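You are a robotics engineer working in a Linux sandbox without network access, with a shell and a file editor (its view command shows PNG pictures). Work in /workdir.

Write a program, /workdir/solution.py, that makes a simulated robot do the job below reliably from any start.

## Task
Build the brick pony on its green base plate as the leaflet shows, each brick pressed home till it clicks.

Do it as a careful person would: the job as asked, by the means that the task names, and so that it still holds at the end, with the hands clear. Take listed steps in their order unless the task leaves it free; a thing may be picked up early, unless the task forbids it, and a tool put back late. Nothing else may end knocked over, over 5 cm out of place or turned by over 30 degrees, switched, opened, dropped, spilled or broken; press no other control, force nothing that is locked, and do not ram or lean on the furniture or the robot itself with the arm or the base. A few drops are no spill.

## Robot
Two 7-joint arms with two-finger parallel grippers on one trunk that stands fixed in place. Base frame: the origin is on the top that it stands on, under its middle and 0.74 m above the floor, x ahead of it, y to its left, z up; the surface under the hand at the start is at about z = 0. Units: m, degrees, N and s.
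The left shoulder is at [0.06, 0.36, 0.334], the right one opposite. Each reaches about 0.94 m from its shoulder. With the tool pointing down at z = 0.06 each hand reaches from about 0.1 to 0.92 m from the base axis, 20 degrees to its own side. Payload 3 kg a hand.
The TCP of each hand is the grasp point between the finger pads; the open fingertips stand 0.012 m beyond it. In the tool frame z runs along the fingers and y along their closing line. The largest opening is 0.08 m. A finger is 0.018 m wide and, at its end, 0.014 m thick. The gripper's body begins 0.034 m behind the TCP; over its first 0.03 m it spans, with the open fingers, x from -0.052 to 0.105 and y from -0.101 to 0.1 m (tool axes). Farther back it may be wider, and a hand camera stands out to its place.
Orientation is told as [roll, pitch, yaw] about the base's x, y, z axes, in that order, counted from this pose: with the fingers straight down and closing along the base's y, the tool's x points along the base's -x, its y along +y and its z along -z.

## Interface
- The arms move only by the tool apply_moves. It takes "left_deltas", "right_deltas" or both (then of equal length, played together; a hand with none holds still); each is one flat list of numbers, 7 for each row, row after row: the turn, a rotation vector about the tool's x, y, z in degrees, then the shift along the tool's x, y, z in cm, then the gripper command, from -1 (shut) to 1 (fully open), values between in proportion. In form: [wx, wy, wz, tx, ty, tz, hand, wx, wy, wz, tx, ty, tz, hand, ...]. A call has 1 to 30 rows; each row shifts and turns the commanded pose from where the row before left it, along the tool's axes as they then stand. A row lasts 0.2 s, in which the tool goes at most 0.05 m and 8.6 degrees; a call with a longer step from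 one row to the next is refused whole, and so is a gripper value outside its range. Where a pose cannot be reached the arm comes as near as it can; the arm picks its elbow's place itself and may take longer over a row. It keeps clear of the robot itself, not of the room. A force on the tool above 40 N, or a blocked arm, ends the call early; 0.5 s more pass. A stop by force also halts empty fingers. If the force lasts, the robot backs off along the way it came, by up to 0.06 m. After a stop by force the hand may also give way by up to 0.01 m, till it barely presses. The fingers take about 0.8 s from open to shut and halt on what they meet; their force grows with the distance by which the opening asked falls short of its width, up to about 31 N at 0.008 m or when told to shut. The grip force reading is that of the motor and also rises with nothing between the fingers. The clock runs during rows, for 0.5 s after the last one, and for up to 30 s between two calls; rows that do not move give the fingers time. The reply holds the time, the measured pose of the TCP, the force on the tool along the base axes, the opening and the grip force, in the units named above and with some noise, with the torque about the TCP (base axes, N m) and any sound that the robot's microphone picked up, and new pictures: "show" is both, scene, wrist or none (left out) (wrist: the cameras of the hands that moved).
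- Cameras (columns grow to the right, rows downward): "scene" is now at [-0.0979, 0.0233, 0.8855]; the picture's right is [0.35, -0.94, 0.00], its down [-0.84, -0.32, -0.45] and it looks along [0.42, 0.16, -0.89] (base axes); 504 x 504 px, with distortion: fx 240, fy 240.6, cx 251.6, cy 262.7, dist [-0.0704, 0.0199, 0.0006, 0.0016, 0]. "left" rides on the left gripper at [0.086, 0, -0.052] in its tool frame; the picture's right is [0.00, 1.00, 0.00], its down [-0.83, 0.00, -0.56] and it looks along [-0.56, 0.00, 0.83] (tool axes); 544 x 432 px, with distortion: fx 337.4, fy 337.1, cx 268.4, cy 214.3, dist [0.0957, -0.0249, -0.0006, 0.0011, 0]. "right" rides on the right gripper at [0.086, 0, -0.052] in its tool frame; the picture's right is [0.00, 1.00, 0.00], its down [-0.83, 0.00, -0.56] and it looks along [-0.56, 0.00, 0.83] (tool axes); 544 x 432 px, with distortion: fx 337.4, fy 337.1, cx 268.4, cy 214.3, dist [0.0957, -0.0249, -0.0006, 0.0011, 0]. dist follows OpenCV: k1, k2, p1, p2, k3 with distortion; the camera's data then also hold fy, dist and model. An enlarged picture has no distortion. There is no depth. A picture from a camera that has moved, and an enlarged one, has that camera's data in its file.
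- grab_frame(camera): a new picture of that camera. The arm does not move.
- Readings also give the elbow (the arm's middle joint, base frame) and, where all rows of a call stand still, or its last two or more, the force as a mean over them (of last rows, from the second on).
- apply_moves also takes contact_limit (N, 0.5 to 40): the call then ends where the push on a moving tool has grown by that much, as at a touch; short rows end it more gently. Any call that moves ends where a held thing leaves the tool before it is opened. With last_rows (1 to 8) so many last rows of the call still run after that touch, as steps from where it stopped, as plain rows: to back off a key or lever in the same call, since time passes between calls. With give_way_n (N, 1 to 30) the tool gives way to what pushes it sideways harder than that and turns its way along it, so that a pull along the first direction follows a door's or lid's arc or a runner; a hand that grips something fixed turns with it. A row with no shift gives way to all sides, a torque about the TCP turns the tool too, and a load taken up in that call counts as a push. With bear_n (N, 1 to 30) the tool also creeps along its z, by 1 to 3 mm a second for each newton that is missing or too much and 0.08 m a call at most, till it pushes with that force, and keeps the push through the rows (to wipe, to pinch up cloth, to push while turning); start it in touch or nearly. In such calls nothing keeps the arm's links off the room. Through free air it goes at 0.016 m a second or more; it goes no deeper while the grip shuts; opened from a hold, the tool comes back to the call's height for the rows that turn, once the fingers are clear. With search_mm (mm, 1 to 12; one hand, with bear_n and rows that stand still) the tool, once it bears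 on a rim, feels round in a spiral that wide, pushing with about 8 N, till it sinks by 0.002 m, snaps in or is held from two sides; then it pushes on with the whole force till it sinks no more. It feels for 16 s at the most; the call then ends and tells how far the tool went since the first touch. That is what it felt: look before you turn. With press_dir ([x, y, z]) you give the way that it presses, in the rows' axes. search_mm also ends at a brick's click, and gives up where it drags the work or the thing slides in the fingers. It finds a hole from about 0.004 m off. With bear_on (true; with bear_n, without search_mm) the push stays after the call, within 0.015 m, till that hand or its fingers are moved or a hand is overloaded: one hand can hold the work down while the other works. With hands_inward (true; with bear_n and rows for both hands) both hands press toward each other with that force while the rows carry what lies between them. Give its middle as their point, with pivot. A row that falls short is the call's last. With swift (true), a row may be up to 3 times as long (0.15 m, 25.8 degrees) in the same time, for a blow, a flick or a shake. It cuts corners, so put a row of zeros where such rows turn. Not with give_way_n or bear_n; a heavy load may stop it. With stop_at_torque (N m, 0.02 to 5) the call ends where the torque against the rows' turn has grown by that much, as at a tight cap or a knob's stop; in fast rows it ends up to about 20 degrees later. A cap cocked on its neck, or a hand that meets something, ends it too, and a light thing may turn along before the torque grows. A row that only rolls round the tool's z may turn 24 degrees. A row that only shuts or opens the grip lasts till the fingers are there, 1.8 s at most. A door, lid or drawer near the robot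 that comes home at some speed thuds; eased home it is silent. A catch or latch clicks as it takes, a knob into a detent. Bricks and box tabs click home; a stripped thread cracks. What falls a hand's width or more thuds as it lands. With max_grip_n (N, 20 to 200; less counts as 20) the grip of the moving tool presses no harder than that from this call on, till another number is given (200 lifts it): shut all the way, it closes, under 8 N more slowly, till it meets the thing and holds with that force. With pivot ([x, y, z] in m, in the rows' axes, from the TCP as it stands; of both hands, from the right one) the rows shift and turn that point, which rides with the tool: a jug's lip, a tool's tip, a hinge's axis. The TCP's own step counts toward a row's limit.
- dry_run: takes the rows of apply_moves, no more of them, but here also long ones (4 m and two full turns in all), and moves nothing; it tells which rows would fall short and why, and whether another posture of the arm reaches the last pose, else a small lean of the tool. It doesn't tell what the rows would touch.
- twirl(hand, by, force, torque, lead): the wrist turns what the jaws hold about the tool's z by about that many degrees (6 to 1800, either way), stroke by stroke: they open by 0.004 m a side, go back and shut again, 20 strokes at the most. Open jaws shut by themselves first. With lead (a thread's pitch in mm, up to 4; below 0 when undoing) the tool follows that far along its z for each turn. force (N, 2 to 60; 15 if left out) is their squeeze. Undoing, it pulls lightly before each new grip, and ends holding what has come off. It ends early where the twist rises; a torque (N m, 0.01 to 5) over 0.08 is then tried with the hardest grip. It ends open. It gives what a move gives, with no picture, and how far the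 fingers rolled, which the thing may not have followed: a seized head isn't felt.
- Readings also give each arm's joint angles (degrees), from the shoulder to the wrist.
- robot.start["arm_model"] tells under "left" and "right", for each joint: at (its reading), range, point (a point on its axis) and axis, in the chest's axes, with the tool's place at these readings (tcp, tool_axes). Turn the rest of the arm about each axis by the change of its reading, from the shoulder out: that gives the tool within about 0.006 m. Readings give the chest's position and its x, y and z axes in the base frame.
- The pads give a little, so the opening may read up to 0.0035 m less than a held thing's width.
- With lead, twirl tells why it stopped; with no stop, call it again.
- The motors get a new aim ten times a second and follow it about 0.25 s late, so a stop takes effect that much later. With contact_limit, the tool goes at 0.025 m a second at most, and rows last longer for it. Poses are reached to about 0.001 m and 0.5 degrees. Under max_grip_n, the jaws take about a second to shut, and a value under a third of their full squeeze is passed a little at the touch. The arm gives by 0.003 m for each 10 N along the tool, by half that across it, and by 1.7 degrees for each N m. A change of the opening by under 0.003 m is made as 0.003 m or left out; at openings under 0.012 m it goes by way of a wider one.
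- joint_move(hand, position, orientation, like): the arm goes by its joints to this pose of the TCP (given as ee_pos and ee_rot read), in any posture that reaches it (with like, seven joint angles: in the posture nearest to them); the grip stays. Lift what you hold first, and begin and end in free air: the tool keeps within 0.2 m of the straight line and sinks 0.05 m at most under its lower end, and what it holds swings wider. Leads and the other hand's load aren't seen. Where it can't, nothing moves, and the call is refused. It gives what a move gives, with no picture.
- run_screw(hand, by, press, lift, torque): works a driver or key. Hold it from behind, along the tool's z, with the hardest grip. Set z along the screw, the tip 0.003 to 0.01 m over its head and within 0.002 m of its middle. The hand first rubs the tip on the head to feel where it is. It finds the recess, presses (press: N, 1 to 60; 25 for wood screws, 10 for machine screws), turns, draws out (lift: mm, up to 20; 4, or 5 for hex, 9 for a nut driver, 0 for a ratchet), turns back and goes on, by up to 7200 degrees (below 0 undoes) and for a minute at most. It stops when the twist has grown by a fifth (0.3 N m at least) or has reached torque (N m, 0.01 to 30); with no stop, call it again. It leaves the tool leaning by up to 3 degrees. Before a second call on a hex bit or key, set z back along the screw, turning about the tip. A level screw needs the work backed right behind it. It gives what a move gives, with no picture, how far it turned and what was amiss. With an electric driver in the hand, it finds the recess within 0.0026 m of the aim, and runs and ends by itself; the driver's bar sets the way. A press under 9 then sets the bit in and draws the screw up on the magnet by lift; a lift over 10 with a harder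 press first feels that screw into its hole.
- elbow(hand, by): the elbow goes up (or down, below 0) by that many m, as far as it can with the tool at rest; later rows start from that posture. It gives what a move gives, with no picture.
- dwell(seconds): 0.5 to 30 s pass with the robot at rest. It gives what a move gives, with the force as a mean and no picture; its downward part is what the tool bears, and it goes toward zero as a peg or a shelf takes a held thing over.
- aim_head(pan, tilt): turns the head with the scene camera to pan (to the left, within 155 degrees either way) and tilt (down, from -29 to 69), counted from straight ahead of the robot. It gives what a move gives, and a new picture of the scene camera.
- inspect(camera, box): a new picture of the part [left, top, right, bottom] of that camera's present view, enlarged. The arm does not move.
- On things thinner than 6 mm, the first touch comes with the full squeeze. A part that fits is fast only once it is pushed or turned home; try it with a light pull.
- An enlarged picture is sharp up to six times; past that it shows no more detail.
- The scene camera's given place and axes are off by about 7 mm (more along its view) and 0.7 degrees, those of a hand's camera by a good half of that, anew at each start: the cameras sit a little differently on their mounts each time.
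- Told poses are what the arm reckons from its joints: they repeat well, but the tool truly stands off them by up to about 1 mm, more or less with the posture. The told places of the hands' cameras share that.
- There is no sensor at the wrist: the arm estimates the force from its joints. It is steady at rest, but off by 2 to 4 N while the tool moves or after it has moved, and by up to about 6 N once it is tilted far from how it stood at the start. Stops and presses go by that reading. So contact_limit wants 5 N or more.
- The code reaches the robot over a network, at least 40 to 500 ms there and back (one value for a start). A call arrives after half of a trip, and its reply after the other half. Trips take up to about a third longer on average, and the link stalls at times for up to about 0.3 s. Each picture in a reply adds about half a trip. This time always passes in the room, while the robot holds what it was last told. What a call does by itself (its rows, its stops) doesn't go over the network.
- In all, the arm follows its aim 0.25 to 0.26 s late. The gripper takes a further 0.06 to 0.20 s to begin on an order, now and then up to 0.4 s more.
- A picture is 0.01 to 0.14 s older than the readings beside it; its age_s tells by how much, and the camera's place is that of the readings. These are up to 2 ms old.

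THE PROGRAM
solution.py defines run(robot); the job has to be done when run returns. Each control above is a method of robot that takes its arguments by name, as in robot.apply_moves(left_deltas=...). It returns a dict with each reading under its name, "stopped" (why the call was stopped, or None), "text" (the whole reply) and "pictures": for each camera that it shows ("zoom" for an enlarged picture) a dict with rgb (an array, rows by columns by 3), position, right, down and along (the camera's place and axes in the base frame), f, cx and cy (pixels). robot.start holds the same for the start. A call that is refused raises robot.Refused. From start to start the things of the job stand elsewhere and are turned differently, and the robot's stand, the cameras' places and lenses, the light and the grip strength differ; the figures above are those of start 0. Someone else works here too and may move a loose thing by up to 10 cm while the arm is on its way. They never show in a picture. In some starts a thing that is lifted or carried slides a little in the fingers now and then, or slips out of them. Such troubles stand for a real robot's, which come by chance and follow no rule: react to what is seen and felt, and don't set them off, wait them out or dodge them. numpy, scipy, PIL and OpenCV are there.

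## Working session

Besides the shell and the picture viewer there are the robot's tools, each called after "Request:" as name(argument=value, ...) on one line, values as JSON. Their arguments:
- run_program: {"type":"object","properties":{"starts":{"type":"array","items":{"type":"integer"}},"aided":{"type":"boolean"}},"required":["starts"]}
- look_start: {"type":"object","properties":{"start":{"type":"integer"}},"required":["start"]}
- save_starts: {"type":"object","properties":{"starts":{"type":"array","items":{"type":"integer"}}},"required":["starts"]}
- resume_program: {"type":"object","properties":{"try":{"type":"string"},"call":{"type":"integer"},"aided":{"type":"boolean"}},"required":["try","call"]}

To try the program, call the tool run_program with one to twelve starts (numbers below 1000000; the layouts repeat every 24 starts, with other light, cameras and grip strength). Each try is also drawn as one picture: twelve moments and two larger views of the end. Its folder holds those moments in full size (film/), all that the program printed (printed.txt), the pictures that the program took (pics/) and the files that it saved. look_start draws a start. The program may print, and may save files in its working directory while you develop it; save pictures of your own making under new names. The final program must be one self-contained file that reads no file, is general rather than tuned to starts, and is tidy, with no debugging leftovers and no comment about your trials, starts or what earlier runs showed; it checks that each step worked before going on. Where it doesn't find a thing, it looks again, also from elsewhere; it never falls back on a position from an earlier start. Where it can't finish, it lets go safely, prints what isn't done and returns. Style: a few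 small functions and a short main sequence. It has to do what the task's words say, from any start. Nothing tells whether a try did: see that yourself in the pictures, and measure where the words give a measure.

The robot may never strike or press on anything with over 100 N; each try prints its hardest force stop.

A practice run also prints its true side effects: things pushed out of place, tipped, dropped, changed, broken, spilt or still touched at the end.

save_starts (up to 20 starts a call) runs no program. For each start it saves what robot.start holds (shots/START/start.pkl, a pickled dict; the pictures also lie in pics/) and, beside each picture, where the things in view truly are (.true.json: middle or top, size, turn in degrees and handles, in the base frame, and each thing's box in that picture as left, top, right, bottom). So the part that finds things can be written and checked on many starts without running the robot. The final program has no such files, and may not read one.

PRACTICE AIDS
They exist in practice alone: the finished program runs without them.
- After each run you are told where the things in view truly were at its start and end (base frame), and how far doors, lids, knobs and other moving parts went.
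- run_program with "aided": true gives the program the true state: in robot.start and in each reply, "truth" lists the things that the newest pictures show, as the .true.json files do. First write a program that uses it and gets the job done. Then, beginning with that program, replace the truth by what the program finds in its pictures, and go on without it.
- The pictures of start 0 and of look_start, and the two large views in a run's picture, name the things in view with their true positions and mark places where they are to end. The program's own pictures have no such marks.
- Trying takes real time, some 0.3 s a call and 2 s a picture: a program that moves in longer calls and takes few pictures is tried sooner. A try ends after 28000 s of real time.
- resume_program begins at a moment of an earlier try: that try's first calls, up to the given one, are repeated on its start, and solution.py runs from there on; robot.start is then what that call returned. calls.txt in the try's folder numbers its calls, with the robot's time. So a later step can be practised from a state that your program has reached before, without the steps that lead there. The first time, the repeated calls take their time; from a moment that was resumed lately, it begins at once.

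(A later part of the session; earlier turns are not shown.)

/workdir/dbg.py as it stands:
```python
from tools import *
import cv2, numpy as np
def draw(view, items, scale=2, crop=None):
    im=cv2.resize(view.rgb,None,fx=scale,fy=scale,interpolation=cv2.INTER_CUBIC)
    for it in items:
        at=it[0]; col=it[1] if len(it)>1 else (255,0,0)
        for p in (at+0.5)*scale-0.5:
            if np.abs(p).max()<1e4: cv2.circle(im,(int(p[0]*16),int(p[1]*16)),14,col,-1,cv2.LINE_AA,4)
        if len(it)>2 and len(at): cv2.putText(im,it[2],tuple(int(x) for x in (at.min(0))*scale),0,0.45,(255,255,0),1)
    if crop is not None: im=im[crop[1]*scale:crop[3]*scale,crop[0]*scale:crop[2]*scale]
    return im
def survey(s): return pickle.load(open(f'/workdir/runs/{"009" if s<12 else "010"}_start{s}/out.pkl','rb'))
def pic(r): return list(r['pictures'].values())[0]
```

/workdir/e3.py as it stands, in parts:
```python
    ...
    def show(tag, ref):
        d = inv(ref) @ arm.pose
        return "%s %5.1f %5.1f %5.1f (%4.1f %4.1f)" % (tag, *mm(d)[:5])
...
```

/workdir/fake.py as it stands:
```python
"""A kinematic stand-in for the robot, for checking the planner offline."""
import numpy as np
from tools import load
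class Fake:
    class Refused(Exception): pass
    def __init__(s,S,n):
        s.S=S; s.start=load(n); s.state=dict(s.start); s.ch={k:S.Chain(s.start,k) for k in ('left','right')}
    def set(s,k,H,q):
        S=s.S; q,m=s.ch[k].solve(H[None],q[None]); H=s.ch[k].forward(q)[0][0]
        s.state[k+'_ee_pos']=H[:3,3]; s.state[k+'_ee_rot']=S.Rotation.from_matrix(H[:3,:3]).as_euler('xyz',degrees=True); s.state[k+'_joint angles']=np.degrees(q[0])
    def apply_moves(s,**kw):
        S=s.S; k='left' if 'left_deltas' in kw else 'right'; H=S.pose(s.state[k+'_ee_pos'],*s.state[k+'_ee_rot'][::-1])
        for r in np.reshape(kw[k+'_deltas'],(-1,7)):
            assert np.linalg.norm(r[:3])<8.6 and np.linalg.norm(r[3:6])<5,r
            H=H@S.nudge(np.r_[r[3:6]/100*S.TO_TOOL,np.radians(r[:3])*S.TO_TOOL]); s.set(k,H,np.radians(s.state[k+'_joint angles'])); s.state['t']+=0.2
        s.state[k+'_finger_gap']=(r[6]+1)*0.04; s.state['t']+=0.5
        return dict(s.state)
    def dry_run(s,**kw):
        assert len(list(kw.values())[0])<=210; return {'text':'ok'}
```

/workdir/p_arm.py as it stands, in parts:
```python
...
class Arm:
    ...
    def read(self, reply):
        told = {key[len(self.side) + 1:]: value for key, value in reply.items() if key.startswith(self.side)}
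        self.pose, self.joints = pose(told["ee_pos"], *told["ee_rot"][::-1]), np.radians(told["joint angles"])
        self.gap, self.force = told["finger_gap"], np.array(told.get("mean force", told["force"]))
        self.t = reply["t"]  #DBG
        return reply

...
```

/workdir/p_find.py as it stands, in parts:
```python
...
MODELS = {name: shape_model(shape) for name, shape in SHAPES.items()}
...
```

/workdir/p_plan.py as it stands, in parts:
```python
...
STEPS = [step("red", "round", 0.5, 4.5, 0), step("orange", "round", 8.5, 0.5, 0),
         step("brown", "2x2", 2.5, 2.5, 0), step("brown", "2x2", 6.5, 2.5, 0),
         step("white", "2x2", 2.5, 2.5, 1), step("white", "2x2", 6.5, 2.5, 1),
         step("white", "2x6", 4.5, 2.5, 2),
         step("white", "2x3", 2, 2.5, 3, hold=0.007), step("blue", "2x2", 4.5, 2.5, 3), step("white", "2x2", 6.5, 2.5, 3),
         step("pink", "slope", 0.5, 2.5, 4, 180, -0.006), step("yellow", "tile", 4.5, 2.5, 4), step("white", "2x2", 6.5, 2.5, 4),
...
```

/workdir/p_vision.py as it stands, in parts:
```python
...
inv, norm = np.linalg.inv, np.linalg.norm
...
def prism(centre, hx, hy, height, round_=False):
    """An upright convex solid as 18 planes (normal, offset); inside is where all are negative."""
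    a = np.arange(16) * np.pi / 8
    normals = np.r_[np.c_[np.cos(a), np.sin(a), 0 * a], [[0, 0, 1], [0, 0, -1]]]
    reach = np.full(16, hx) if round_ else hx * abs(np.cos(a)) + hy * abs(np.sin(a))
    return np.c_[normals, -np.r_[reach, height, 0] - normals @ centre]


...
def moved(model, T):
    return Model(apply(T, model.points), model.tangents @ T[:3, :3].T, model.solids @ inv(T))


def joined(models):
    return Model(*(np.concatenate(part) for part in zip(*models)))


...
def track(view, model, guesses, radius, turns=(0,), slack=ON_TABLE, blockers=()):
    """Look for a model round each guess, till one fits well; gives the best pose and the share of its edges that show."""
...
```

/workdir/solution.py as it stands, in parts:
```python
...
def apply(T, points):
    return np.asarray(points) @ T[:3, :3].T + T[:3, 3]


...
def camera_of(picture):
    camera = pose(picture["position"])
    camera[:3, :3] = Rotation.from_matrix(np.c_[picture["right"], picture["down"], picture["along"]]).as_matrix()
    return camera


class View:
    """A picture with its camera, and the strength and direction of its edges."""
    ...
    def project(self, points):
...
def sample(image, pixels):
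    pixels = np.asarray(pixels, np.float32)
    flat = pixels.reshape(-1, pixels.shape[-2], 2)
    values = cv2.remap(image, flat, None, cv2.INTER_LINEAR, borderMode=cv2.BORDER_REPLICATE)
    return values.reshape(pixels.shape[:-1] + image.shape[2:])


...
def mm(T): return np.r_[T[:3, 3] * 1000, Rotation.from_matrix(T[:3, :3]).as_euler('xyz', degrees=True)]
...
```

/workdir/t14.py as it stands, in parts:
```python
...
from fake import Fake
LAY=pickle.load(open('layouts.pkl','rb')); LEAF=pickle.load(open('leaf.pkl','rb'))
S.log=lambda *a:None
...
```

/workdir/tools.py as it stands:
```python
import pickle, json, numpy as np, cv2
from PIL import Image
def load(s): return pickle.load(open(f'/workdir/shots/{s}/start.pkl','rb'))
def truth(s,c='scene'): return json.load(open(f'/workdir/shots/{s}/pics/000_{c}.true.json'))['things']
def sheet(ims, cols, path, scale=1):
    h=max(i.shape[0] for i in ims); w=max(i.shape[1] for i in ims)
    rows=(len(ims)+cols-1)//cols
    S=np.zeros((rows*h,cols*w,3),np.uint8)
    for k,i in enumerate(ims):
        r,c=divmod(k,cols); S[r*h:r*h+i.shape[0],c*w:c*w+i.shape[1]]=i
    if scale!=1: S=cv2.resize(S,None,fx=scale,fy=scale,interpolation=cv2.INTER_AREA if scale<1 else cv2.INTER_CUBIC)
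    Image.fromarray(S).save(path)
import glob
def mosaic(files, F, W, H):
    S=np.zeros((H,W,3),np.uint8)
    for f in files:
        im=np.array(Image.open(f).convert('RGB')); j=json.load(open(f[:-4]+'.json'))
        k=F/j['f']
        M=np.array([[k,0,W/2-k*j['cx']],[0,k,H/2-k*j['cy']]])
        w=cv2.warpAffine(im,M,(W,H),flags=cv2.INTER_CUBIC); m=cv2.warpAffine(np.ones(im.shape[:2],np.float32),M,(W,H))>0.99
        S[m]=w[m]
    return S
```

```bash
cd /workdir; for s in 22 17; do ls -la --time-style=full-iso runs/018_start$s | awk '{print $7,$9}' | grep -E "k001|printed"; done; grep -v "colours" runs/018_start22/printed.txt | sed -n '12,$p' | cut -c1-150 | grep -E "===|seen|TROUBLE|miss" | awk '{printf "%s\n",$0}' | cut -c1-125 | head -75; echo; grep -n "step 15" runs/018_start22/printed.txt; echo; tail -n +9 runs/018_start17/printed.txt | cut -c1-260 | head -22
```

```text
04:51:07.780446997 k001.pkl
05:13:33.446107369 printed.txt
04:51:07.384543671 k001.pkl
04:55:45.827827574 printed.txt
[19 161] === step 0 red round
[22 195]   miss 3 [0.06 0.06 0.2 ] -0.21 [0.04 0.28]
[23 200] seen [ 0.37  0.22 -0.14] [ 0.37  0.21 -0.14  0.01 -0.03 -0.02] [-0.4  4.4  5.5]
[23 202] === step 1 orange round
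[26 222]   miss 3 [ 0.02 -0.47  0.82] -0.23 [-0.41  0.04]
[27 229] seen [ 0.75 -0.07 -0.18] [ 0.75 -0.07 -0.19 -0.35 -0.51  0.23] [1.5 2.3 8.5]
[27 231] === step 2 brown 2x2
[30 252]   miss 3 [0.25 0.07 0.4 ] 0.17 [ 0.07 -0.04]
[31 258] seen [ 0.41  0.08 -0.17] [ 0.41  0.08 -0.18  0.02 -0.04  0.17] [1.8 2.5 6.1]
[31 261] === step 3 brown 2x2
[34 282]   miss 1 [-0.37 -0.13 -0.13] 0.15 [ 0.26 -0.  ]
[35 287] seen [ 0.86 -0.02 -0.4 ] [ 0.86 -0.02 -0.4   0.1  -0.26  0.18] [-0.2  1.1  3.9]
[35 290] === step 4 white 2x2
[38 307]   miss 1 [-0.19 -0.31 -0.06] 0.18 [-0.19 -0.04]
[39 312] seen [0.3  0.08 0.02] [ 0.3   0.08  0.01 -0.22 -0.1   0.04] [-2.6  4.2  6.6]
[39 315] === step 5 white 2x2
[42 332]   miss 1 [ 0.22 -0.4   0.5 ] 0.23 [-0.4  -0.18]
[43 337]   miss 1 [ 0.38 -0.09 -0.17] 0.25 [-0.29 -0.4 ]
[44 342] seen [ 0.05 -0.03  0.19] [ 0.05 -0.03  0.19 -0.26 -0.19  0.07] [1.1 1.9 6.1]
[44 345] === step 6 white 2x6
[47 368]   miss 1 [-0.17 -0.4  -0.4 ] 0.14 [ 0.15 -0.34]
[48 377] seen [-0.02  0.13  0.23] [ 0.01 -0.13  0.23  0.15  0.22 -0.09] [-1.   1.3  8.7]
[48 381] === step 7 white 2x3
[51 398]   miss 1 [ 0.14 -0.17  0.33] -0.34 [-0.29 -0.05]
[52 403] seen [ 2.87  0.31 -1.15] [-2.86 -0.3  -1.17 -0.14  0.67 -0.2 ] [-0.6  1.7  5.8]
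[52 407] === step 8 blue 2x2
[55 425]   miss 1 [ 0.23 -0.26  0.09] -0.11 [-0.04  0.48]
[56 430] seen [ 0.74  0.13 -0.13] [-0.74 -0.13 -0.13 -0.04  0.5   0.03] [0.6 2.1 4.4]
[56 433] === step 9 white 2x2
[59 452]   miss 1 [-0.06  0.11 -0.39] 0.16 [0.09 0.5 ]
[60 457] seen [ 0.35  0.14 -0.04] [-0.35 -0.14 -0.04 -0.08  0.36  0.07] [-0.8 -0.1  4.5]
[60 460] === step 10 pink slope
[63 498]   miss 1 [-0.02  0.05  0.18] 0.11 [-0.35  0.33]
[64 501]   miss 1 [0.32 0.33 0.44] -0.24 [-0.14  0.17]
[65 505] seen [ 0.63 -0.29 -0.42] [-0.63  0.28 -0.42 -0.26  0.22  0.88] [0.4 0.4 2.5]
[65 508] === step 11 yellow tile
[68 527]   miss 1 [ 0.23 -0.11 -0.2 ] 0.19 [-0.01  0.47]
[69 533] seen [ 0.3  -0.02 -0.2 ] [ 0.3  -0.02 -0.2   0.01  0.28 -0.21] [2.4 2.6 7.3]
[69 536] === step 12 white 2x2
[70 570] === step 12 white 2x2
[73 588]   miss 1 [-0.28 -0.32  0.21] -0.11 [-0.18  0.05]
[74 594] seen [ 0.83 -0.03 -0.29] [ 0.83 -0.04 -0.29 -0.1  -0.1   0.51] [0.2 3.4 7. ]
[74 597] === step 13 white 2x3
[77 619]   miss 1 [ 0.15 -0.59  0.55] -0.00 [-0.23 -0.29]
[78 623]   miss 1 [-0.39 -0.15 -0.42] -0.05 [-0.28 -0.32]
[79 628] seen [0.17 0.1  0.58] [-0.18 -0.1   0.58 -0.46  0.01  0.12] [-0.5 -0.7  4.5]
[79 632] === step 14 white 1x2
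[82 652]   miss 1 [ 0.22 -0.18 -0.03] 0.18 [-0.05 -0.18]
[83 657] seen [ 0.85 -0.   -0.25] [-0.84  0.   -0.25  0.01 -0.3  -0.37] [-1.6  3.3  6.2]
[83 660] === step 15 pink slope
[86 680]   miss 1 [-0.05 -0.27 -0.07] -0.18 [-0.01 -0.07]
[87 687]   miss 1 [-0.53  0.52 -0.58] -0.23 [-0.64 -1.13]
[88 693] TROUBLE the piece has slid in the fingers
[88 700] TROUBLE the left hand did not get to its place: stopped in row 20 (left hand): the force on the tool passed its limi
[88 704] TROUBLE the left hand did not get to its place: stopped in row 8 (left hand): the force on the tool passed its limit
[88 708] TROUBLE the left hand did not get to its place: stopped in row 8 (left hand): the force on the tool passed its limit

265:[83 660] === step 15 pink slope

[18 158] calib [ 285.01 -189.17    0.36    0.09    0.33   82.92] 0.86
[18 158] mount left [ 0.63 -0.49  0.74 -0.3   0.15  0.08] [ 284.71 -187.87    0.      0.      0.     82.9 ] 0.7
[18 158] loose 20 [('white', '2x6', 198), ('white', '2x3', 107), ('white', '2x2', 86), ('white', '2x3', 82), ('white', '2x2', 73), ('white', '2x2', 70), ('white', 'slope', 69), ('brown', '2x2', 68), ('blue', '2x2', 66), ('pink', 'plate', 66), ('white', '2x2', 
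[18 158] pick white 2x2 right [ 169.17 -288.86   22.82   -0.     56.     75.57] hold [ 7.5   0.   22.82  0.   56.    0.  ]
[19 194] piece [-0.18 -0.85 -0.   -0.    0.   -0.25] 0.93
[19 194] colours {'white': 0.24, 'blue': 0.0, 'brown': 0.0}
[19 198] grip 0.0308 [-0.18  0.46  0.41 -0.   -0.1  -0.06] [ 1.84 -0.06 -1.03]
[19 200] set down [420.    80.     0.     0.     0.    85.83]
[19 211] === step 0 red round
[19 211] pick red round left [328.73   4.28  18.     0.    -0.   -34.65] hold [   0.    0.   18.    0.    0. -150.]
[19 217] told ['the right wrist leant on something, up to 56 N', 'hardest press of base, trunk or arm so far: 41 N', 'stopped in row 20 (right hand): the arm was blocked; the commanded pose is now the measured one']
[19 217] TROUBLE the right hand did not get to its place: stopped in row 20 (right hand): the arm was blocked; the commanded pose is now the measured one
[19 219] told ['the right wrist leant on something, up to 41 N', 'hardest press of base, trunk or arm so far: 41 N', 'stopped in row 2 (right hand): the arm was blocked (hand on something outside); the commanded pose is now the measured one']
[19 219] TROUBLE the right hand did not get to its place: stopped in row 2 (right hand): the arm was blocked (hand on something outside); the commanded pose is now the measured one
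[19 221] told ['the right wrist leant on something, up to 27 N', 'hardest press of base, trunk or arm so far: 41 N', 'stopped in row 2 (right hand): the arm was blocked (hand on something outside); the commanded pose is now the measured one']
[19 221] TROUBLE the right hand did not get to its place: stopped in row 2 (right hand): the arm was blocked (hand on something outside); the commanded pose is now the measured one
[19 223] told ['the right wrist leant on something, up to 20 N', 'hardest press of base, trunk or arm so far: 41 N', 'stopped in row 2 (right hand): the arm was blocked; the commanded pose is now the measured one']
[19 223] TROUBLE the right hand did not get to its place: stopped in row 2 (right hand): the arm was blocked; the commanded pose is now the measured one
Not done: the right hand did not get to its place: stopped in row 2 (right hand): the arm was blocked; the commanded pose is now the measured one
[19 225] told ['the right wrist leant on something, up to 32 N', 'hardest press of base, trunk or arm so far: 41 N', 'stopped in row 7 (right hand): the arm was blocked (hand on something outside); the commanded pose is now the measured one']
Traceback (most recent call last):
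```

```bash
cd /workdir && sed -n '265,296p' runs/018_start22/printed.txt | cut -c1-170; echo; grep -A16 "step 7 " runs/018_start22/printed.txt | cut -c1-150;  echo; grep -A22 "step 10 " runs/018_start22/printed.txt | cut -c1-150 | tail -19; cat > show.py <<'E'
import sys, pickle, numpy as np
from tools import sheet
d=sys.argv[1]; ims=[pickle.load(open(f'runs/{d}/k{int(k):03d}.pkl','rb'))['picture']['rgb'] for k in sys.argv[2:]]
sheet(ims,min(3,len(ims)),'v/show.png')
E
python show.py 018_start22 51 52 64 86 87 88
```

```text
[83 660] === step 15 pink slope
[83 660] pick pink slope left [166.26 -70.66  18.    -0.    -0.   -95.7 ] hold [-6.  0. 18.  0.  0.  0.]
[84 665] piece [ 1.52  0.64  0.   -0.   -0.   -0.11] 0.76
[84 665] colours {'white': 0.0, 'pink': 1.0}
[84 668] grip 0.0308 [-0.48  0.4   0.2  -0.1   0.    0.11] [ 1.22  1.45 -1.26]
[85 675] held [-0.01 -0.19  0.15  0.16  0.03  0.43] 0.79 plate [ 0.09  0.05  0.47 -0.03  0.11  0.04] 0.79
[86 678] held [ 0.44 -0.13 -0.09  0.25 -0.04  0.89] 0.66 plate [ 0.02 -0.02  0.37 -0.06  0.07  0.01] 0.74
[86 680]   miss 1 [-0.05 -0.27 -0.07] -0.18 [-0.01 -0.07]
[86 681]   push [ 0.51  0.65  3.57 -0.02 -0.07  0.08] [-1.5  2.5  1.2]
[86 682]   push [ 0.45  1.04  3.46 -0.11  0.04  0.08] [-2.8  3.4  6. ]
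[86 683]   push [ 0.45  1.04  3.46 -0.11  0.04  0.08] [-2.   4.8 10.4]
[86 684]   push [ 0.41  1.18  3.45 -0.11  0.14  0.08] [-3.4  6.  15.4]
[87 685] held [ 1.22 -0.23 -0.34 -0.08 -0.6   0.17] 0.66 plate [ 1.01 -0.06  0.61 -0.06 -0.03 -0.28] 0.74
[87 687]   miss 1 [-0.53  0.52 -0.58] -0.23 [-0.64 -1.13]
[87 688]   push [ 0.29 -0.66  3.37 -0.64 -1.03  0.14] [-0.6  2.4  2.3]
[87 689]   push [ 0.15 -0.04  3.15 -0.24 -0.93  0.14] [-3.   2.1  6.3]
[87 690]   push [ 0.19  0.1   3.14 -0.04 -0.83  0.14] [-1.6  2.7 10.6]
[87 691]   push [ 0.19  0.16  3.04  0.16 -0.83  0.14] [-3.1  2.  14.9]
[87 692] told ['heard: click']
[87 692]   push [ 0.19 -0.53 -1.14 -0.44 -0.93  0.14] [-0.7  1.3 10.3]
[88 693] held 0.4820624075695015
[88 693] TROUBLE the piece has slid in the fingers
[88 694] set down [240.   -40.     0.     0.     0.   -65.85]
[88 700] told ['stopped in row 20 (left hand): the force on the tool passed its limit at 100 N (the readings are from after the stop); the commanded pose is now the measu
[88 700] TROUBLE the left hand did not get to its place: stopped in row 20 (left hand): the force on the tool passed its limit at 100 N (the readings are from after the s
[88 701] set down [240.   -40.     0.     0.     0.   -65.85]
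[88 704] told ['heard: pop', 'stopped in row 8 (left hand): the force on the tool passed its limit at 166 N (the readings are from after the stop); the commanded pose is 
[88 704] TROUBLE the left hand did not get to its place: stopped in row 8 (left hand): the force on the tool passed its limit at 166 N (the readings are from after the st
[88 705] told ['heard: pop']
[88 705] set down [240.   -40.     0.     0.     0.   -65.85]
[88 708] told ['heard: click, pop, pop', 'stopped in row 8 (left hand): the force on the tool passed its limit at 44 N (the readings are from after the stop); the command
[88 708] TROUBLE the left hand did not get to its place: stopped in row 8 (left hand): the force on the tool passed its limit at 44 N (the readings are from after the sto

[48 381] === step 7 white 2x3
[48 381] pick white 2x3 left [462.23 166.21  18.     0.     0.   -91.24] hold [  7.   0.  18.   0.   0. 180.]
[49 385] piece [-1.19  1.21  0.   -0.    0.   -0.23] 0.86
[49 385] colours {'white': 0.25}
[49 389] grip 0.0308 [-0.06 -0.02  0.1  -0.2   0.1   0.27] [ 1.68  1.87 -0.17]
[50 395] held [ 0.23 -0.02  1.15 -0.08 -0.4   0.83] 0.78 plate [ 0.38 -0.28  0.39 -0.09  0.05 -0.02] 0.75
[51 397] held [ 0.49 -0.34  1.18  0.01 -0.42  0.88] 0.77 plate [-0.28 -0.04  0.36 -0.03  0.07  0.01] 0.79
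[51 398]   miss 1 [ 0.14 -0.17  0.33] -0.34 [-0.29 -0.05]
[51 399]   push [ 0.01  0.09  2.87 -0.29 -0.05  0.24] [1.8 1.4 1.5]
[51 400]   push [ 0.01  0.09  2.67 -0.29 -0.05  0.24] [0.4 3.4 6.7]
[51 401]   push [-0.11 -0.21  0.37 -0.29 -0.05  0.34] [-1.3  4.9  6.3]
[51 402] told ['heard: click']
[51 402]   push [ 0.01 -0.32 -0.42 -0.19  0.05  0.34] [-2.1  3.7 11.3]
[52 403] held [ 2.46 -0.03  0.67 -0.04 -1.03  0.26] 0.71 plate [ 0.72 -0.26  0.67 -0.02  0.06 -0.07] 0.82
[52 403] seen [ 2.87  0.31 -1.15] [-2.86 -0.3  -1.17 -0.14  0.67 -0.2 ] [-0.6  1.7  5.8]
[52 407] === step 8 blue 2x2
[52 407] pick blue 2x2 left [ 280.03 -212.14   18.     -0.     -0.   -113.96] hold [  0.   0.  18.   0.   0. 180.]

[61 487] grip 0.0308 [ 0.33  0.05 -0.5   0.   -0.2   0.15] [1.78 2.96 2.07]
[62 494] held [ 0.4  -0.17 -0.08 -0.05  0.35 -0.1 ] 0.72 plate [0.9  0.4  0.11 0.1  0.09 0.2 ] 0.80
[63 496] held [ 0.24 -0.1   0.08  0.07  0.    0.69] 0.72 plate [-0.25  0.01  0.2   0.02  0.13 -0.01] 0.82
[63 498]   miss 1 [-0.02  0.05  0.18] 0.11 [-0.35  0.33]
[63 499] told ['stopped in row 2 (right hand): the force on the tool passed its limit at 40 N (the readings are from after the stop); the commanded po
[63 499]   push [ 0.11  0.01  4.02 -0.25  0.33 -0.12] [ 1.4 -2.4  2.6]
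[64 500] held [ 0.23 -0.36 -0.02 -0.1   0.17  0.06] 0.75 plate [ 0.23 -0.29  0.06  0.06  0.14  0.03] 0.83
[64 501]   miss 1 [0.32 0.33 0.44] -0.24 [-0.14  0.17]
[64 502]   push [-1.   -0.23  2.56 -0.04  0.17  0.24] [0.4 1.  4.8]
[64 503]   push [-0.87 -0.08  1.26 -0.04  0.17  0.24] [-0.9  0.9  7.7]
[64 504] told ['heard: click']
[64 504]   push [-0.95 -0.02 -0.44 -0.04  0.17  0.14] [-0.6 -0.6  7.8]
[65 505] held [ 0.29 -0.3  -0.19  0.12  0.05  0.74] 0.73 plate [0.44 0.44 0.03 0.05 0.07 0.03] 0.85
[65 505] seen [ 0.63 -0.29 -0.42] [-0.63  0.28 -0.42 -0.26  0.22  0.88] [0.4 0.4 2.5]
[65 508] === step 11 yellow tile
[65 508] pick yellow tile right [211.73 169.73  13.2   -0.     0.    86.5 ] hold [ 0.   0.  13.2  0.   0.   0. ]
[66 513] piece [ 1.01  1.01 -0.    0.    0.    0.93] 0.97
[66 513] colours {'yellow': 0.77}
[66 517] grip 0.0308 [-0.61  0.05 -0.4  -0.1   0.1   0.27] [1.89 0.09 2.42]
```

View /workdir/v/show.png

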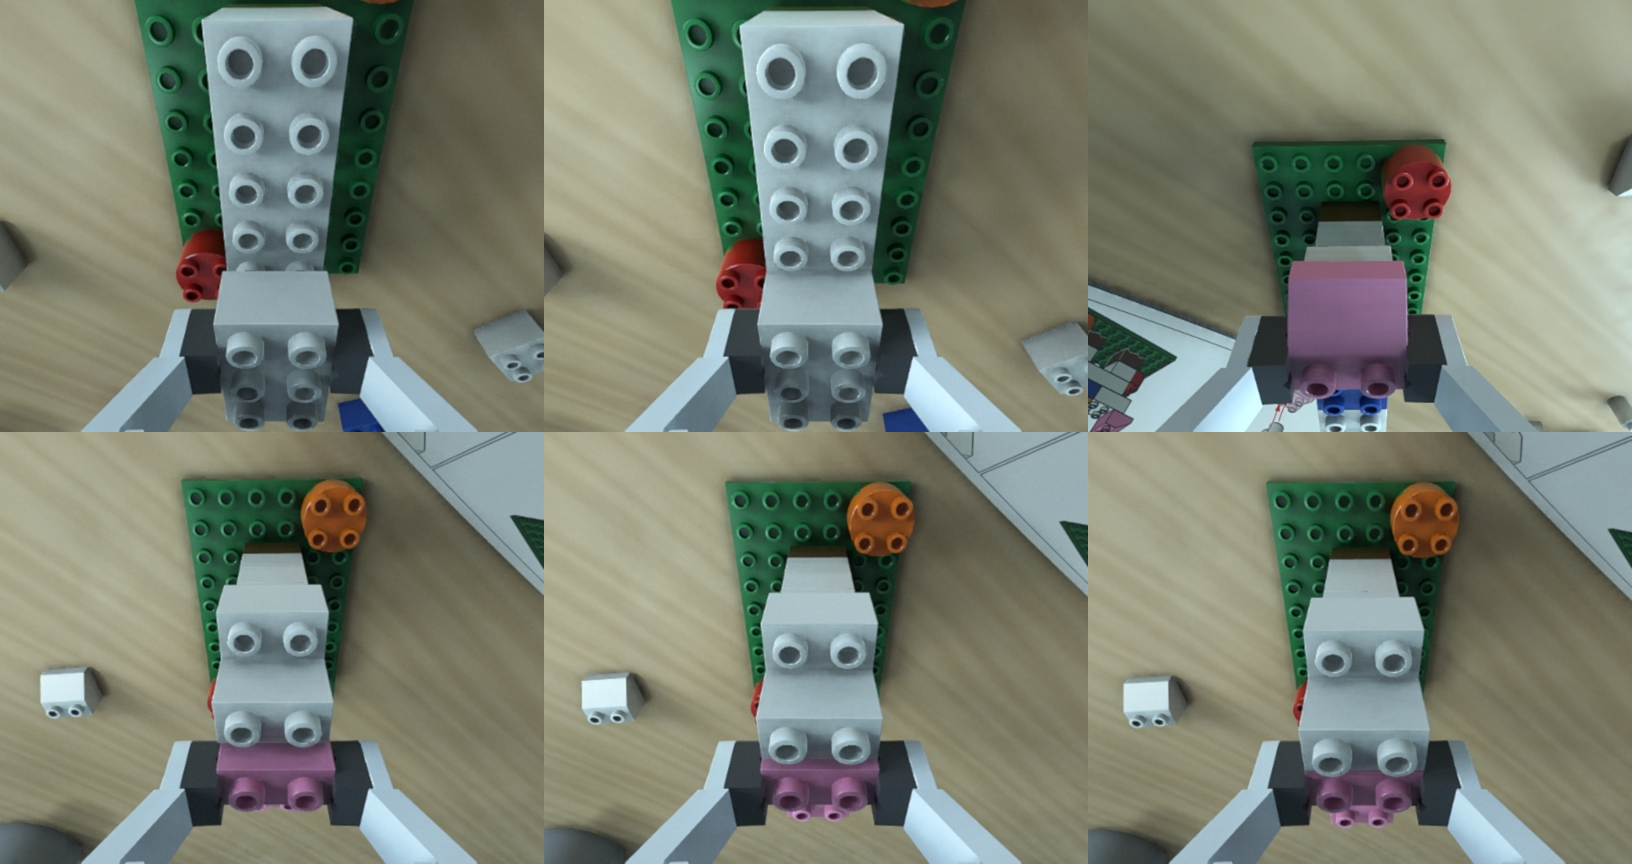

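View /workdir/runs/018_start17/film.png

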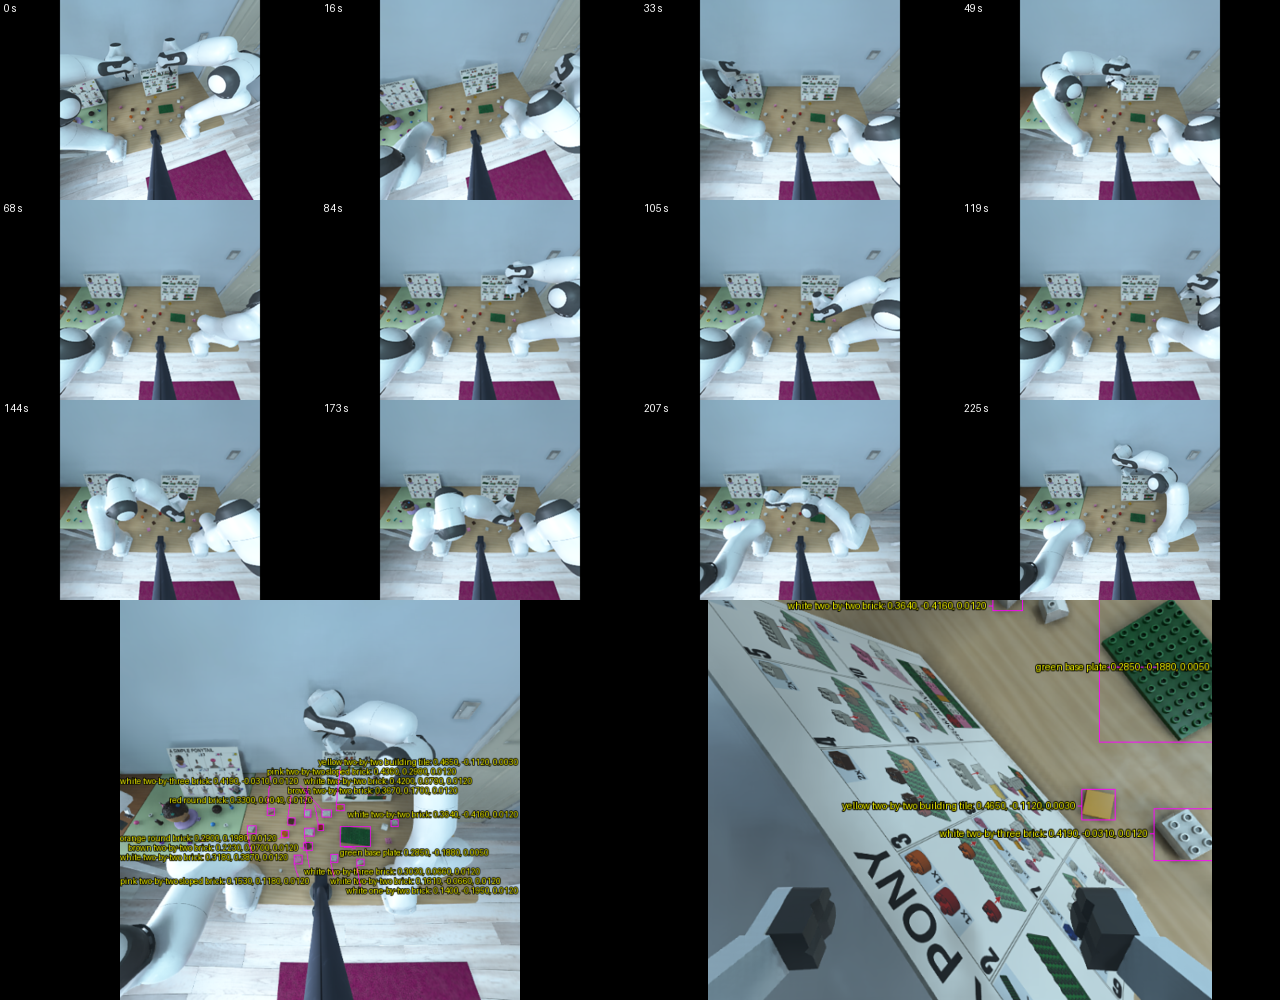

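```bash
cd /workdir
tail -12 runs/018_start17/calls.txt | cut -c1-260; grep -A14 "step 6 " runs/018_start22/printed.txt | cut -c1-150 | tail -7
```

```text
83 209.4 s apply_moves
84 210.8 s apply_moves
85 212.8 s dry_run
86 217.3 s apply_moves
87 218.3 s apply_moves
88 219.2 s apply_moves
89 220.2 s apply_moves
90 221.0 s apply_moves
91 222.0 s apply_moves
92 222.8 s apply_moves
93 223.0 s dry_run
94 224.9 s apply_moves
[47 369]   push [-0.23 -0.64  3.5   0.15 -0.24 -0.14] [-0.1  3.6  1.5]
[47 370]   push [-0.32 -0.88  3.39  0.05 -0.14 -0.24] [-0.7  4.8  6. ]
[47 371]   push [-0.39 -0.96  3.29  0.05 -0.14 -0.14] [0.1 6.3 9.7]
[47 372]   push [-0.35 -1.13  2.99 -0.05 -0.24 -0.14] [-1.3  7.7 15.1]
[47 373]   push [-0.42 -1.27  2.29 -0.05 -0.44 -0.14] [-3.3  6.5 17. ]
[47 374]   push [-0.32 -1.15  0.69 -0.15 -0.34 -0.14] [-2.4  7.  19.3]
[47 375]   push [-0.3  -1.18  0.49 -0.05 -0.14 -0.14] [-3.9  7.8 22.4]
```

```bash
cd /workdir && export OMP_NUM_THREADS=1 && cat > t15.py <<'E'
import solution as S, pickle, numpy as np, cv2
from dbg import *
LEAF=pickle.load(open('leaf.pkl','rb'))
ims=[]
for s in (0,1,4,7,9,12,15,17,18,20,21,22):
    p=pic(survey(s)[1]); v=S.View(p)
    xs=np.arange(0.95,0.4,-0.0025); ys=np.arange(0.8,-0.8,-0.0025)
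    P=np.stack(np.meshgrid(xs,ys,indexing='ij')+(np.zeros((len(xs),len(ys))),),-1)
    im=S.sample(v.rgb,v.project(P)).copy()
    for x in (0.7,0.8): im[int((0.95-x)/0.0025),::6]=(255,0,0)
    c=S.apply(LEAF[s],[[0,-.21,0],[0,.21,0],[.19,.21,0],[.19,-.21,0]])
    cv2.polylines(im,[np.c_[(0.8-c[:,1])/.0025,(0.95-c[:,0])/.0025].astype(np.int32)],True,(255,255,0),1)
    cv2.putText(im,str(s),(5,20),0,0.7,(255,0,0),2); ims.append(im)
sheet(ims,2,'v/wall.png')
E
python t15.py
```

```text
(no output)
```

View /workdir/v/wall.png

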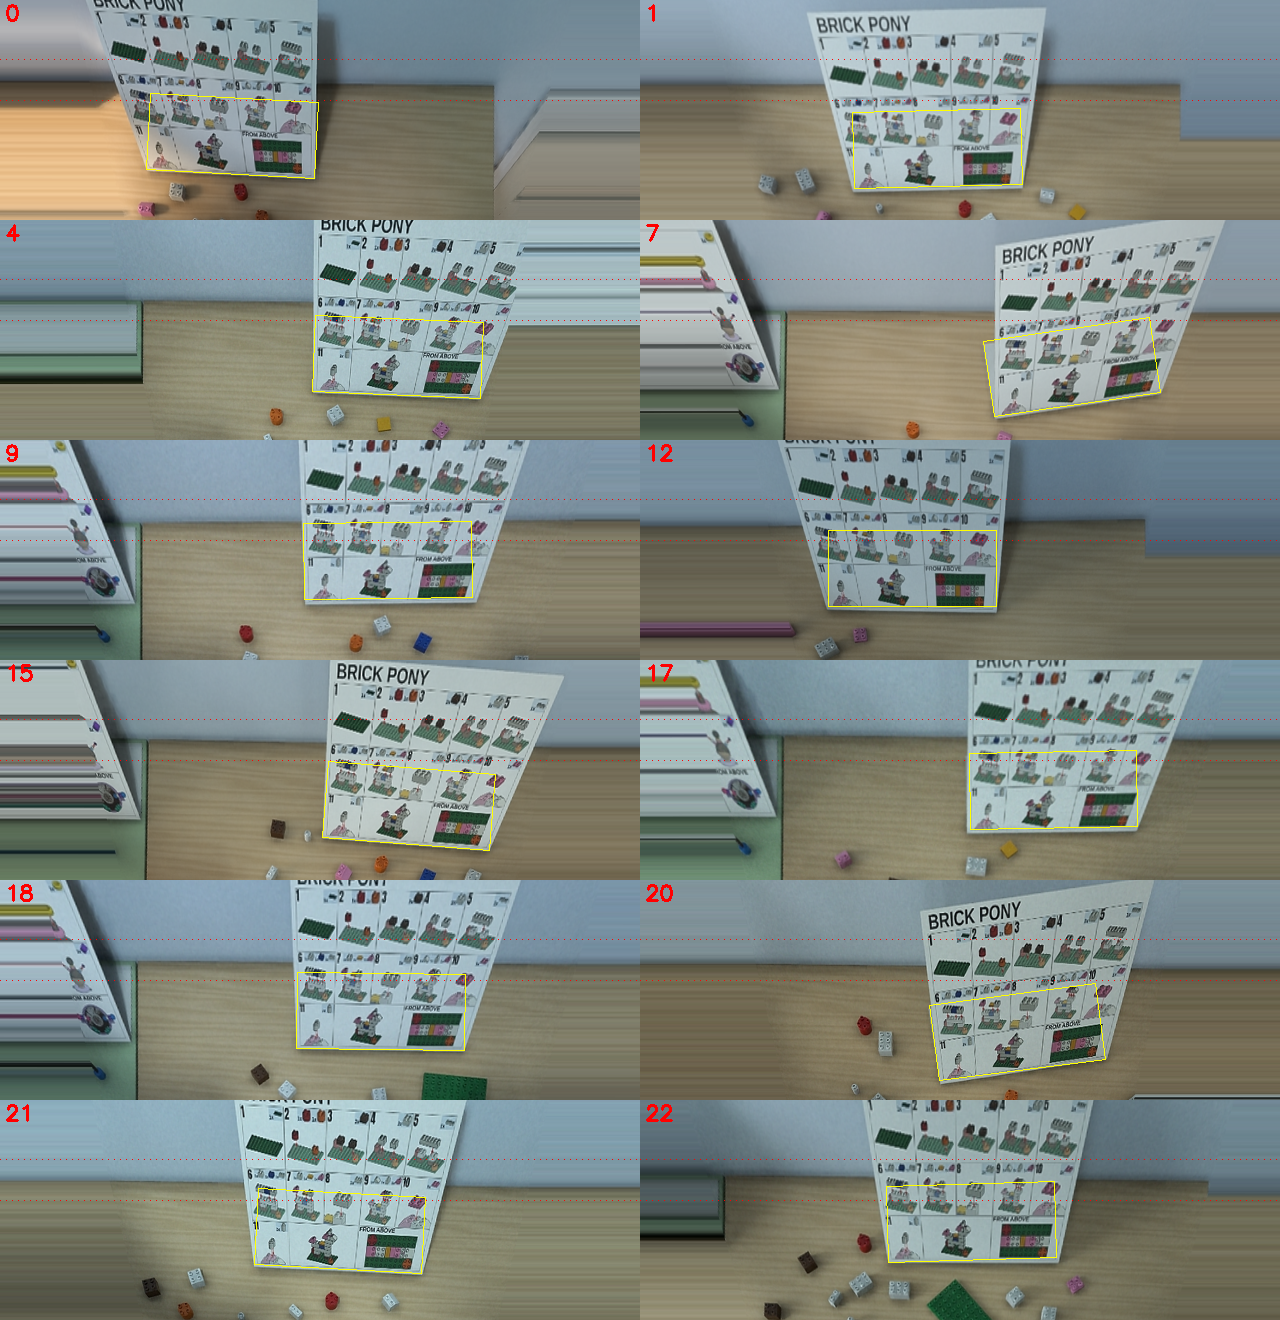

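```bash
cd /workdir && export OMP_NUM_THREADS=1 && cat > t15.py <<'E'
import solution as S, pickle, numpy as np, cv2
from dbg import *
ims=[]
for s in range(24):
    r=survey(s)[3]; im=pic(r)['rgb'].copy(); im=cv2.resize(im,None,fx=0.5,fy=0.5,interpolation=cv2.INTER_AREA)
    cv2.putText(im,str(s),(5,20),0,0.7,(255,0,0),2); ims.append(im)
sheet(ims,6,'v/wall.png')
print(S.mm(S.camera_of(pic(r))))
E
python t15.py
```

```text
[ 348.9   540.8   362.4  -178.23   -0.08  121.93]
```

View /workdir/v/wall.png

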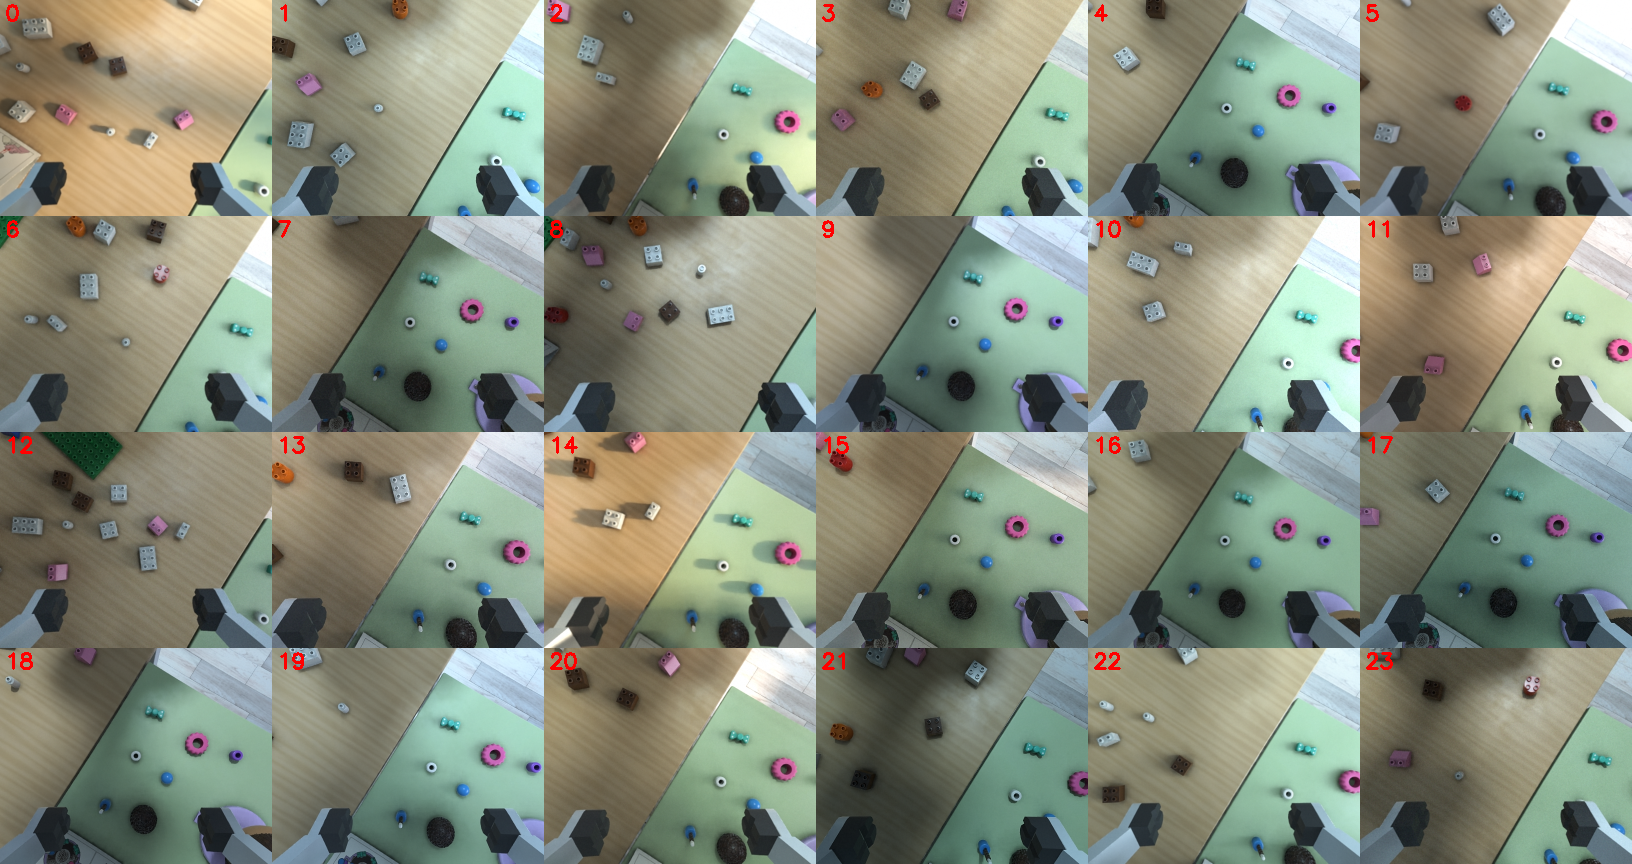

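View /workdir/runs/018_start17/film/11.png

```text
The path /workdir/runs/018_start17/film/11.png does not exist. Please provide a valid path.
```

```bash
cd /workdir && export OMP_NUM_THREADS=1
cat >> dbg.py <<'E'
import glob, solution as S
def load_k(run,k):
    d=pickle.load(open(f'/workdir/runs/{run}/k{k:03d}.pkl','rb'))
    if 'pose' in d:
        parts=[S.prism(np.array([0,sign*(d['gap']/2+y),z]),0.0105,half,height)@S.inv(d['pose']) for sign in (-1,1) for y,z,half,height in ((0.0075,-0.013,0.0075,0.022),(0.018,0.005,0.012,0.035))]
        d['view']=S.View(d['picture'],d['mount_error'],parts)
    d['pony']=S.joined([S.MODELS['base']]+[S.moved(S.MODELS[S.STEPS[i].shape],S.STEPS[i].slot) for i in d['done']])
    return d
def seen_ks(run):
    import re
    return [int(m) for m in re.findall(r'\[(\d+) \d+\] seen',open(f'/workdir/runs/{run}/printed.txt').read())]
E
cat > t16.py <<'E'
from dbg import *
import sys
np.set_printoptions(formatter={'float':lambda x:'%5.2f'%x})
run=sys.argv[1]
for k in seen_ks(run)+[int(x) for x in sys.argv[2:]]:
    d=load_k(run,k); v=d['view']; shape,held=d['load']; H=d['pose']; st=S.STEPS[len(d['done'])]; m=S.MODELS[shape]
    exp=H@held
    plate,sh=S.track(v,d['pony'],[d['plate']],0.003,(-1,0,1),S.NEARLY_FLAT,m.solids@S.inv(exp))
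    true=plate@st.slot; err=lambda T:np.r_[1000*(T-true)[:3,3]@H[:3,:3],S.mm(S.inv(true)@T)[4:]]
    bl=d['pony'].solids@S.inv(plate)
    a,sa=S.track(v,m,[exp],0.003,(0,),np.array([.004,.001,1e-5,1e-3,1e-3,.03]),bl)
    b,sb=S.track(v,m,[true],0.0007,(0,),S.FREE,bl)
    print(k,'%-6s %-5s'%(st.colour,shape),'pz %5.2f'%(plate[2,3]*1000),'exp',err(exp),'zfix',err(a),'%.2f'%sa,'free',err(b),'%.2f'%sb)
E
python t16.py 018_start22 88; python t16.py 016_start22
```

```text
23 red    round pz  0.52 exp [-0.00  0.05 -0.34  0.59 -0.16] zfix [ 0.51  0.23 -0.33  0.59 -0.07] 0.70 free [ 0.27  0.21 -0.03 -0.09 -0.07] 0.68
27 orange round pz  0.32 exp [ 0.18 -0.06 -0.37  0.27 -0.04] zfix [ 0.86 -0.05 -0.37  0.26  0.19] 0.73 free [-0.02  0.05  0.28 -0.44  0.47] 0.73
31 brown  2x2   pz  0.84 exp [ 0.66  0.12 -0.86  0.24 -0.12] zfix [ 1.40  0.03 -0.85  0.23 -0.03] 0.74 free [ 0.09  0.04  0.02  0.05  0.19] 0.78
35 brown  2x2   pz  0.42 exp [ 0.04  0.12 -0.39 -0.07 -0.21] zfix [ 0.73 -0.05 -0.39 -0.07  0.07] 0.75 free [-0.16  0.07  0.13  0.15  0.12] 0.77
39 white  2x2   pz  0.46 exp [ 0.44 -0.19 -0.51  0.21 -0.61] zfix [ 0.97 -0.03 -0.50  0.19 -0.09] 0.83 free [ 0.28  0.06  0.04 -0.13  0.01] 0.85
44 white  2x2   pz  0.43 exp [ 0.30 -0.14 -0.44 -0.07 -0.56] zfix [ 1.00 -0.15 -0.44 -0.08 -0.28] 0.77 free [-0.02 -0.03  0.24 -0.19  0.07] 0.81
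48 white  2x6   pz  0.49 exp [ 0.22  0.37 -0.19 -0.77  0.04] zfix [-0.23  0.27 -0.19 -0.74  0.08] 0.67 free [-0.02  0.12  0.23  0.20 -0.08] 0.74
52 white  2x3   pz  0.67 exp [ 0.08  0.33 -1.94 -0.36 -0.46] zfix [ 3.00  0.24 -1.92 -0.37 -0.88] 0.55 free [ 0.28 -0.04  0.12 -0.01  0.12] 0.74
56 blue   2x2   pz  0.52 exp [ 0.39 -0.07 -0.52  0.26 -0.24] zfix [ 1.23  0.19 -0.52  0.26 -0.23] 0.79 free [ 0.55  0.14  0.05  0.70  0.21] 0.79
60 white  2x2   pz  0.60 exp [ 0.29  0.11 -0.59  0.27 -0.37] zfix [ 1.19  0.04 -0.59  0.28  0.41] 0.78 free [ 0.01  0.13  0.14  0.24  0.07] 0.74
65 pink   slope pz  0.03 exp [ 0.35  0.07 -0.24  0.28  0.14] zfix [ 0.34 -0.13 -0.24  0.27  0.22] 0.74 free [ 0.76 -0.05 -0.48  0.41  2.66] 0.73
69 yellow tile  pz  0.11 exp [ 0.25 -0.11 -0.11  0.03 -0.26] zfix [ 0.20  0.05 -0.11  0.04  0.02] 0.88 free [ 0.14  0.03 -0.10  0.33 -0.01] 0.89
74 white  2x2   pz  0.52 exp [ 1.10 -0.37 -0.48  0.11 -0.14] zfix [ 1.02 -0.14 -0.48  0.10  0.21] 0.78 free [ 0.52  0.04 -0.13 -0.05  0.60] 0.78
79 white  2x3   pz  0.39 exp [ 0.02  0.03  0.22 -0.40 -0.33] zfix [ 0.43  0.04  0.22 -0.39  0.08] 0.74 free [ 0.15  0.12  0.59  0.00  0.12] 0.76
83 white  1x2   pz  0.63 exp [ 0.07  0.35 -0.23 -0.06 -0.04] zfix [ 0.89  0.01 -0.22 -0.06 -0.18] 0.81 free [ 0.60 -0.01 -0.20 -0.62 -0.03] 0.79
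88 pink   slope pz  0.55 exp [ 0.98 -0.28 -0.81 -0.28 -0.48] zfix [ 1.52 -0.15 -0.81 -0.28 -0.72] 0.61 free [-0.20  0.77  0.14 -0.11  1.81] 0.57
23 red    round pz -0.12 exp [ 0.26  0.56 -0.14 -0.28  0.13] zfix [ 0.50  0.31 -0.14 -0.28  0.16] 0.69 free [ 0.15  0.24  0.07 -0.21  0.05] 0.71
27 orange round pz -0.03 exp [ 0.79 -0.31 -0.71  0.26  0.00] zfix [ 1.40 -0.05 -0.71  0.26  0.04] 0.70 free [-0.18  0.15  0.27  0.18  0.61] 0.71
31 brown  2x2   pz -0.10 exp [ 0.32  0.58 -0.22 -0.22  0.14] zfix [ 0.72  0.07 -0.22 -0.22  0.28] 0.75 free [ 0.23  0.06  0.09 -0.22  0.39] 0.76
35 brown  2x2   pz  0.03 exp [-0.09  1.40  4.24 -0.10 -0.15] zfix [-0.88  1.26  4.23 -0.09 -0.21] 0.76 free [-1.68  1.17  0.38  1.39 -0.53] 0.30
39 brown  2x2   pz  0.03 exp [-0.24 -0.18  0.09  0.27  0.46] zfix [-0.06  0.07  0.09  0.26  0.44] 0.73 free [ 0.09  0.07  0.03  0.15  0.40] 0.73
43 white  2x2   pz  0.24 exp [ 0.26 -0.21 -0.17 -0.02  0.22] zfix [ 0.50 -0.03 -0.17 -0.03  0.06] 0.81 free [ 0.14 -0.01  0.07  0.01  0.22] 0.82
47 white  2x2   pz  0.06 exp [ 0.23  0.42  0.33 -0.03  0.15] zfix [-0.18  0.10  0.33 -0.03  0.14] 0.81 free [ 0.19  0.09  0.08 -0.07  0.10] 0.81
```

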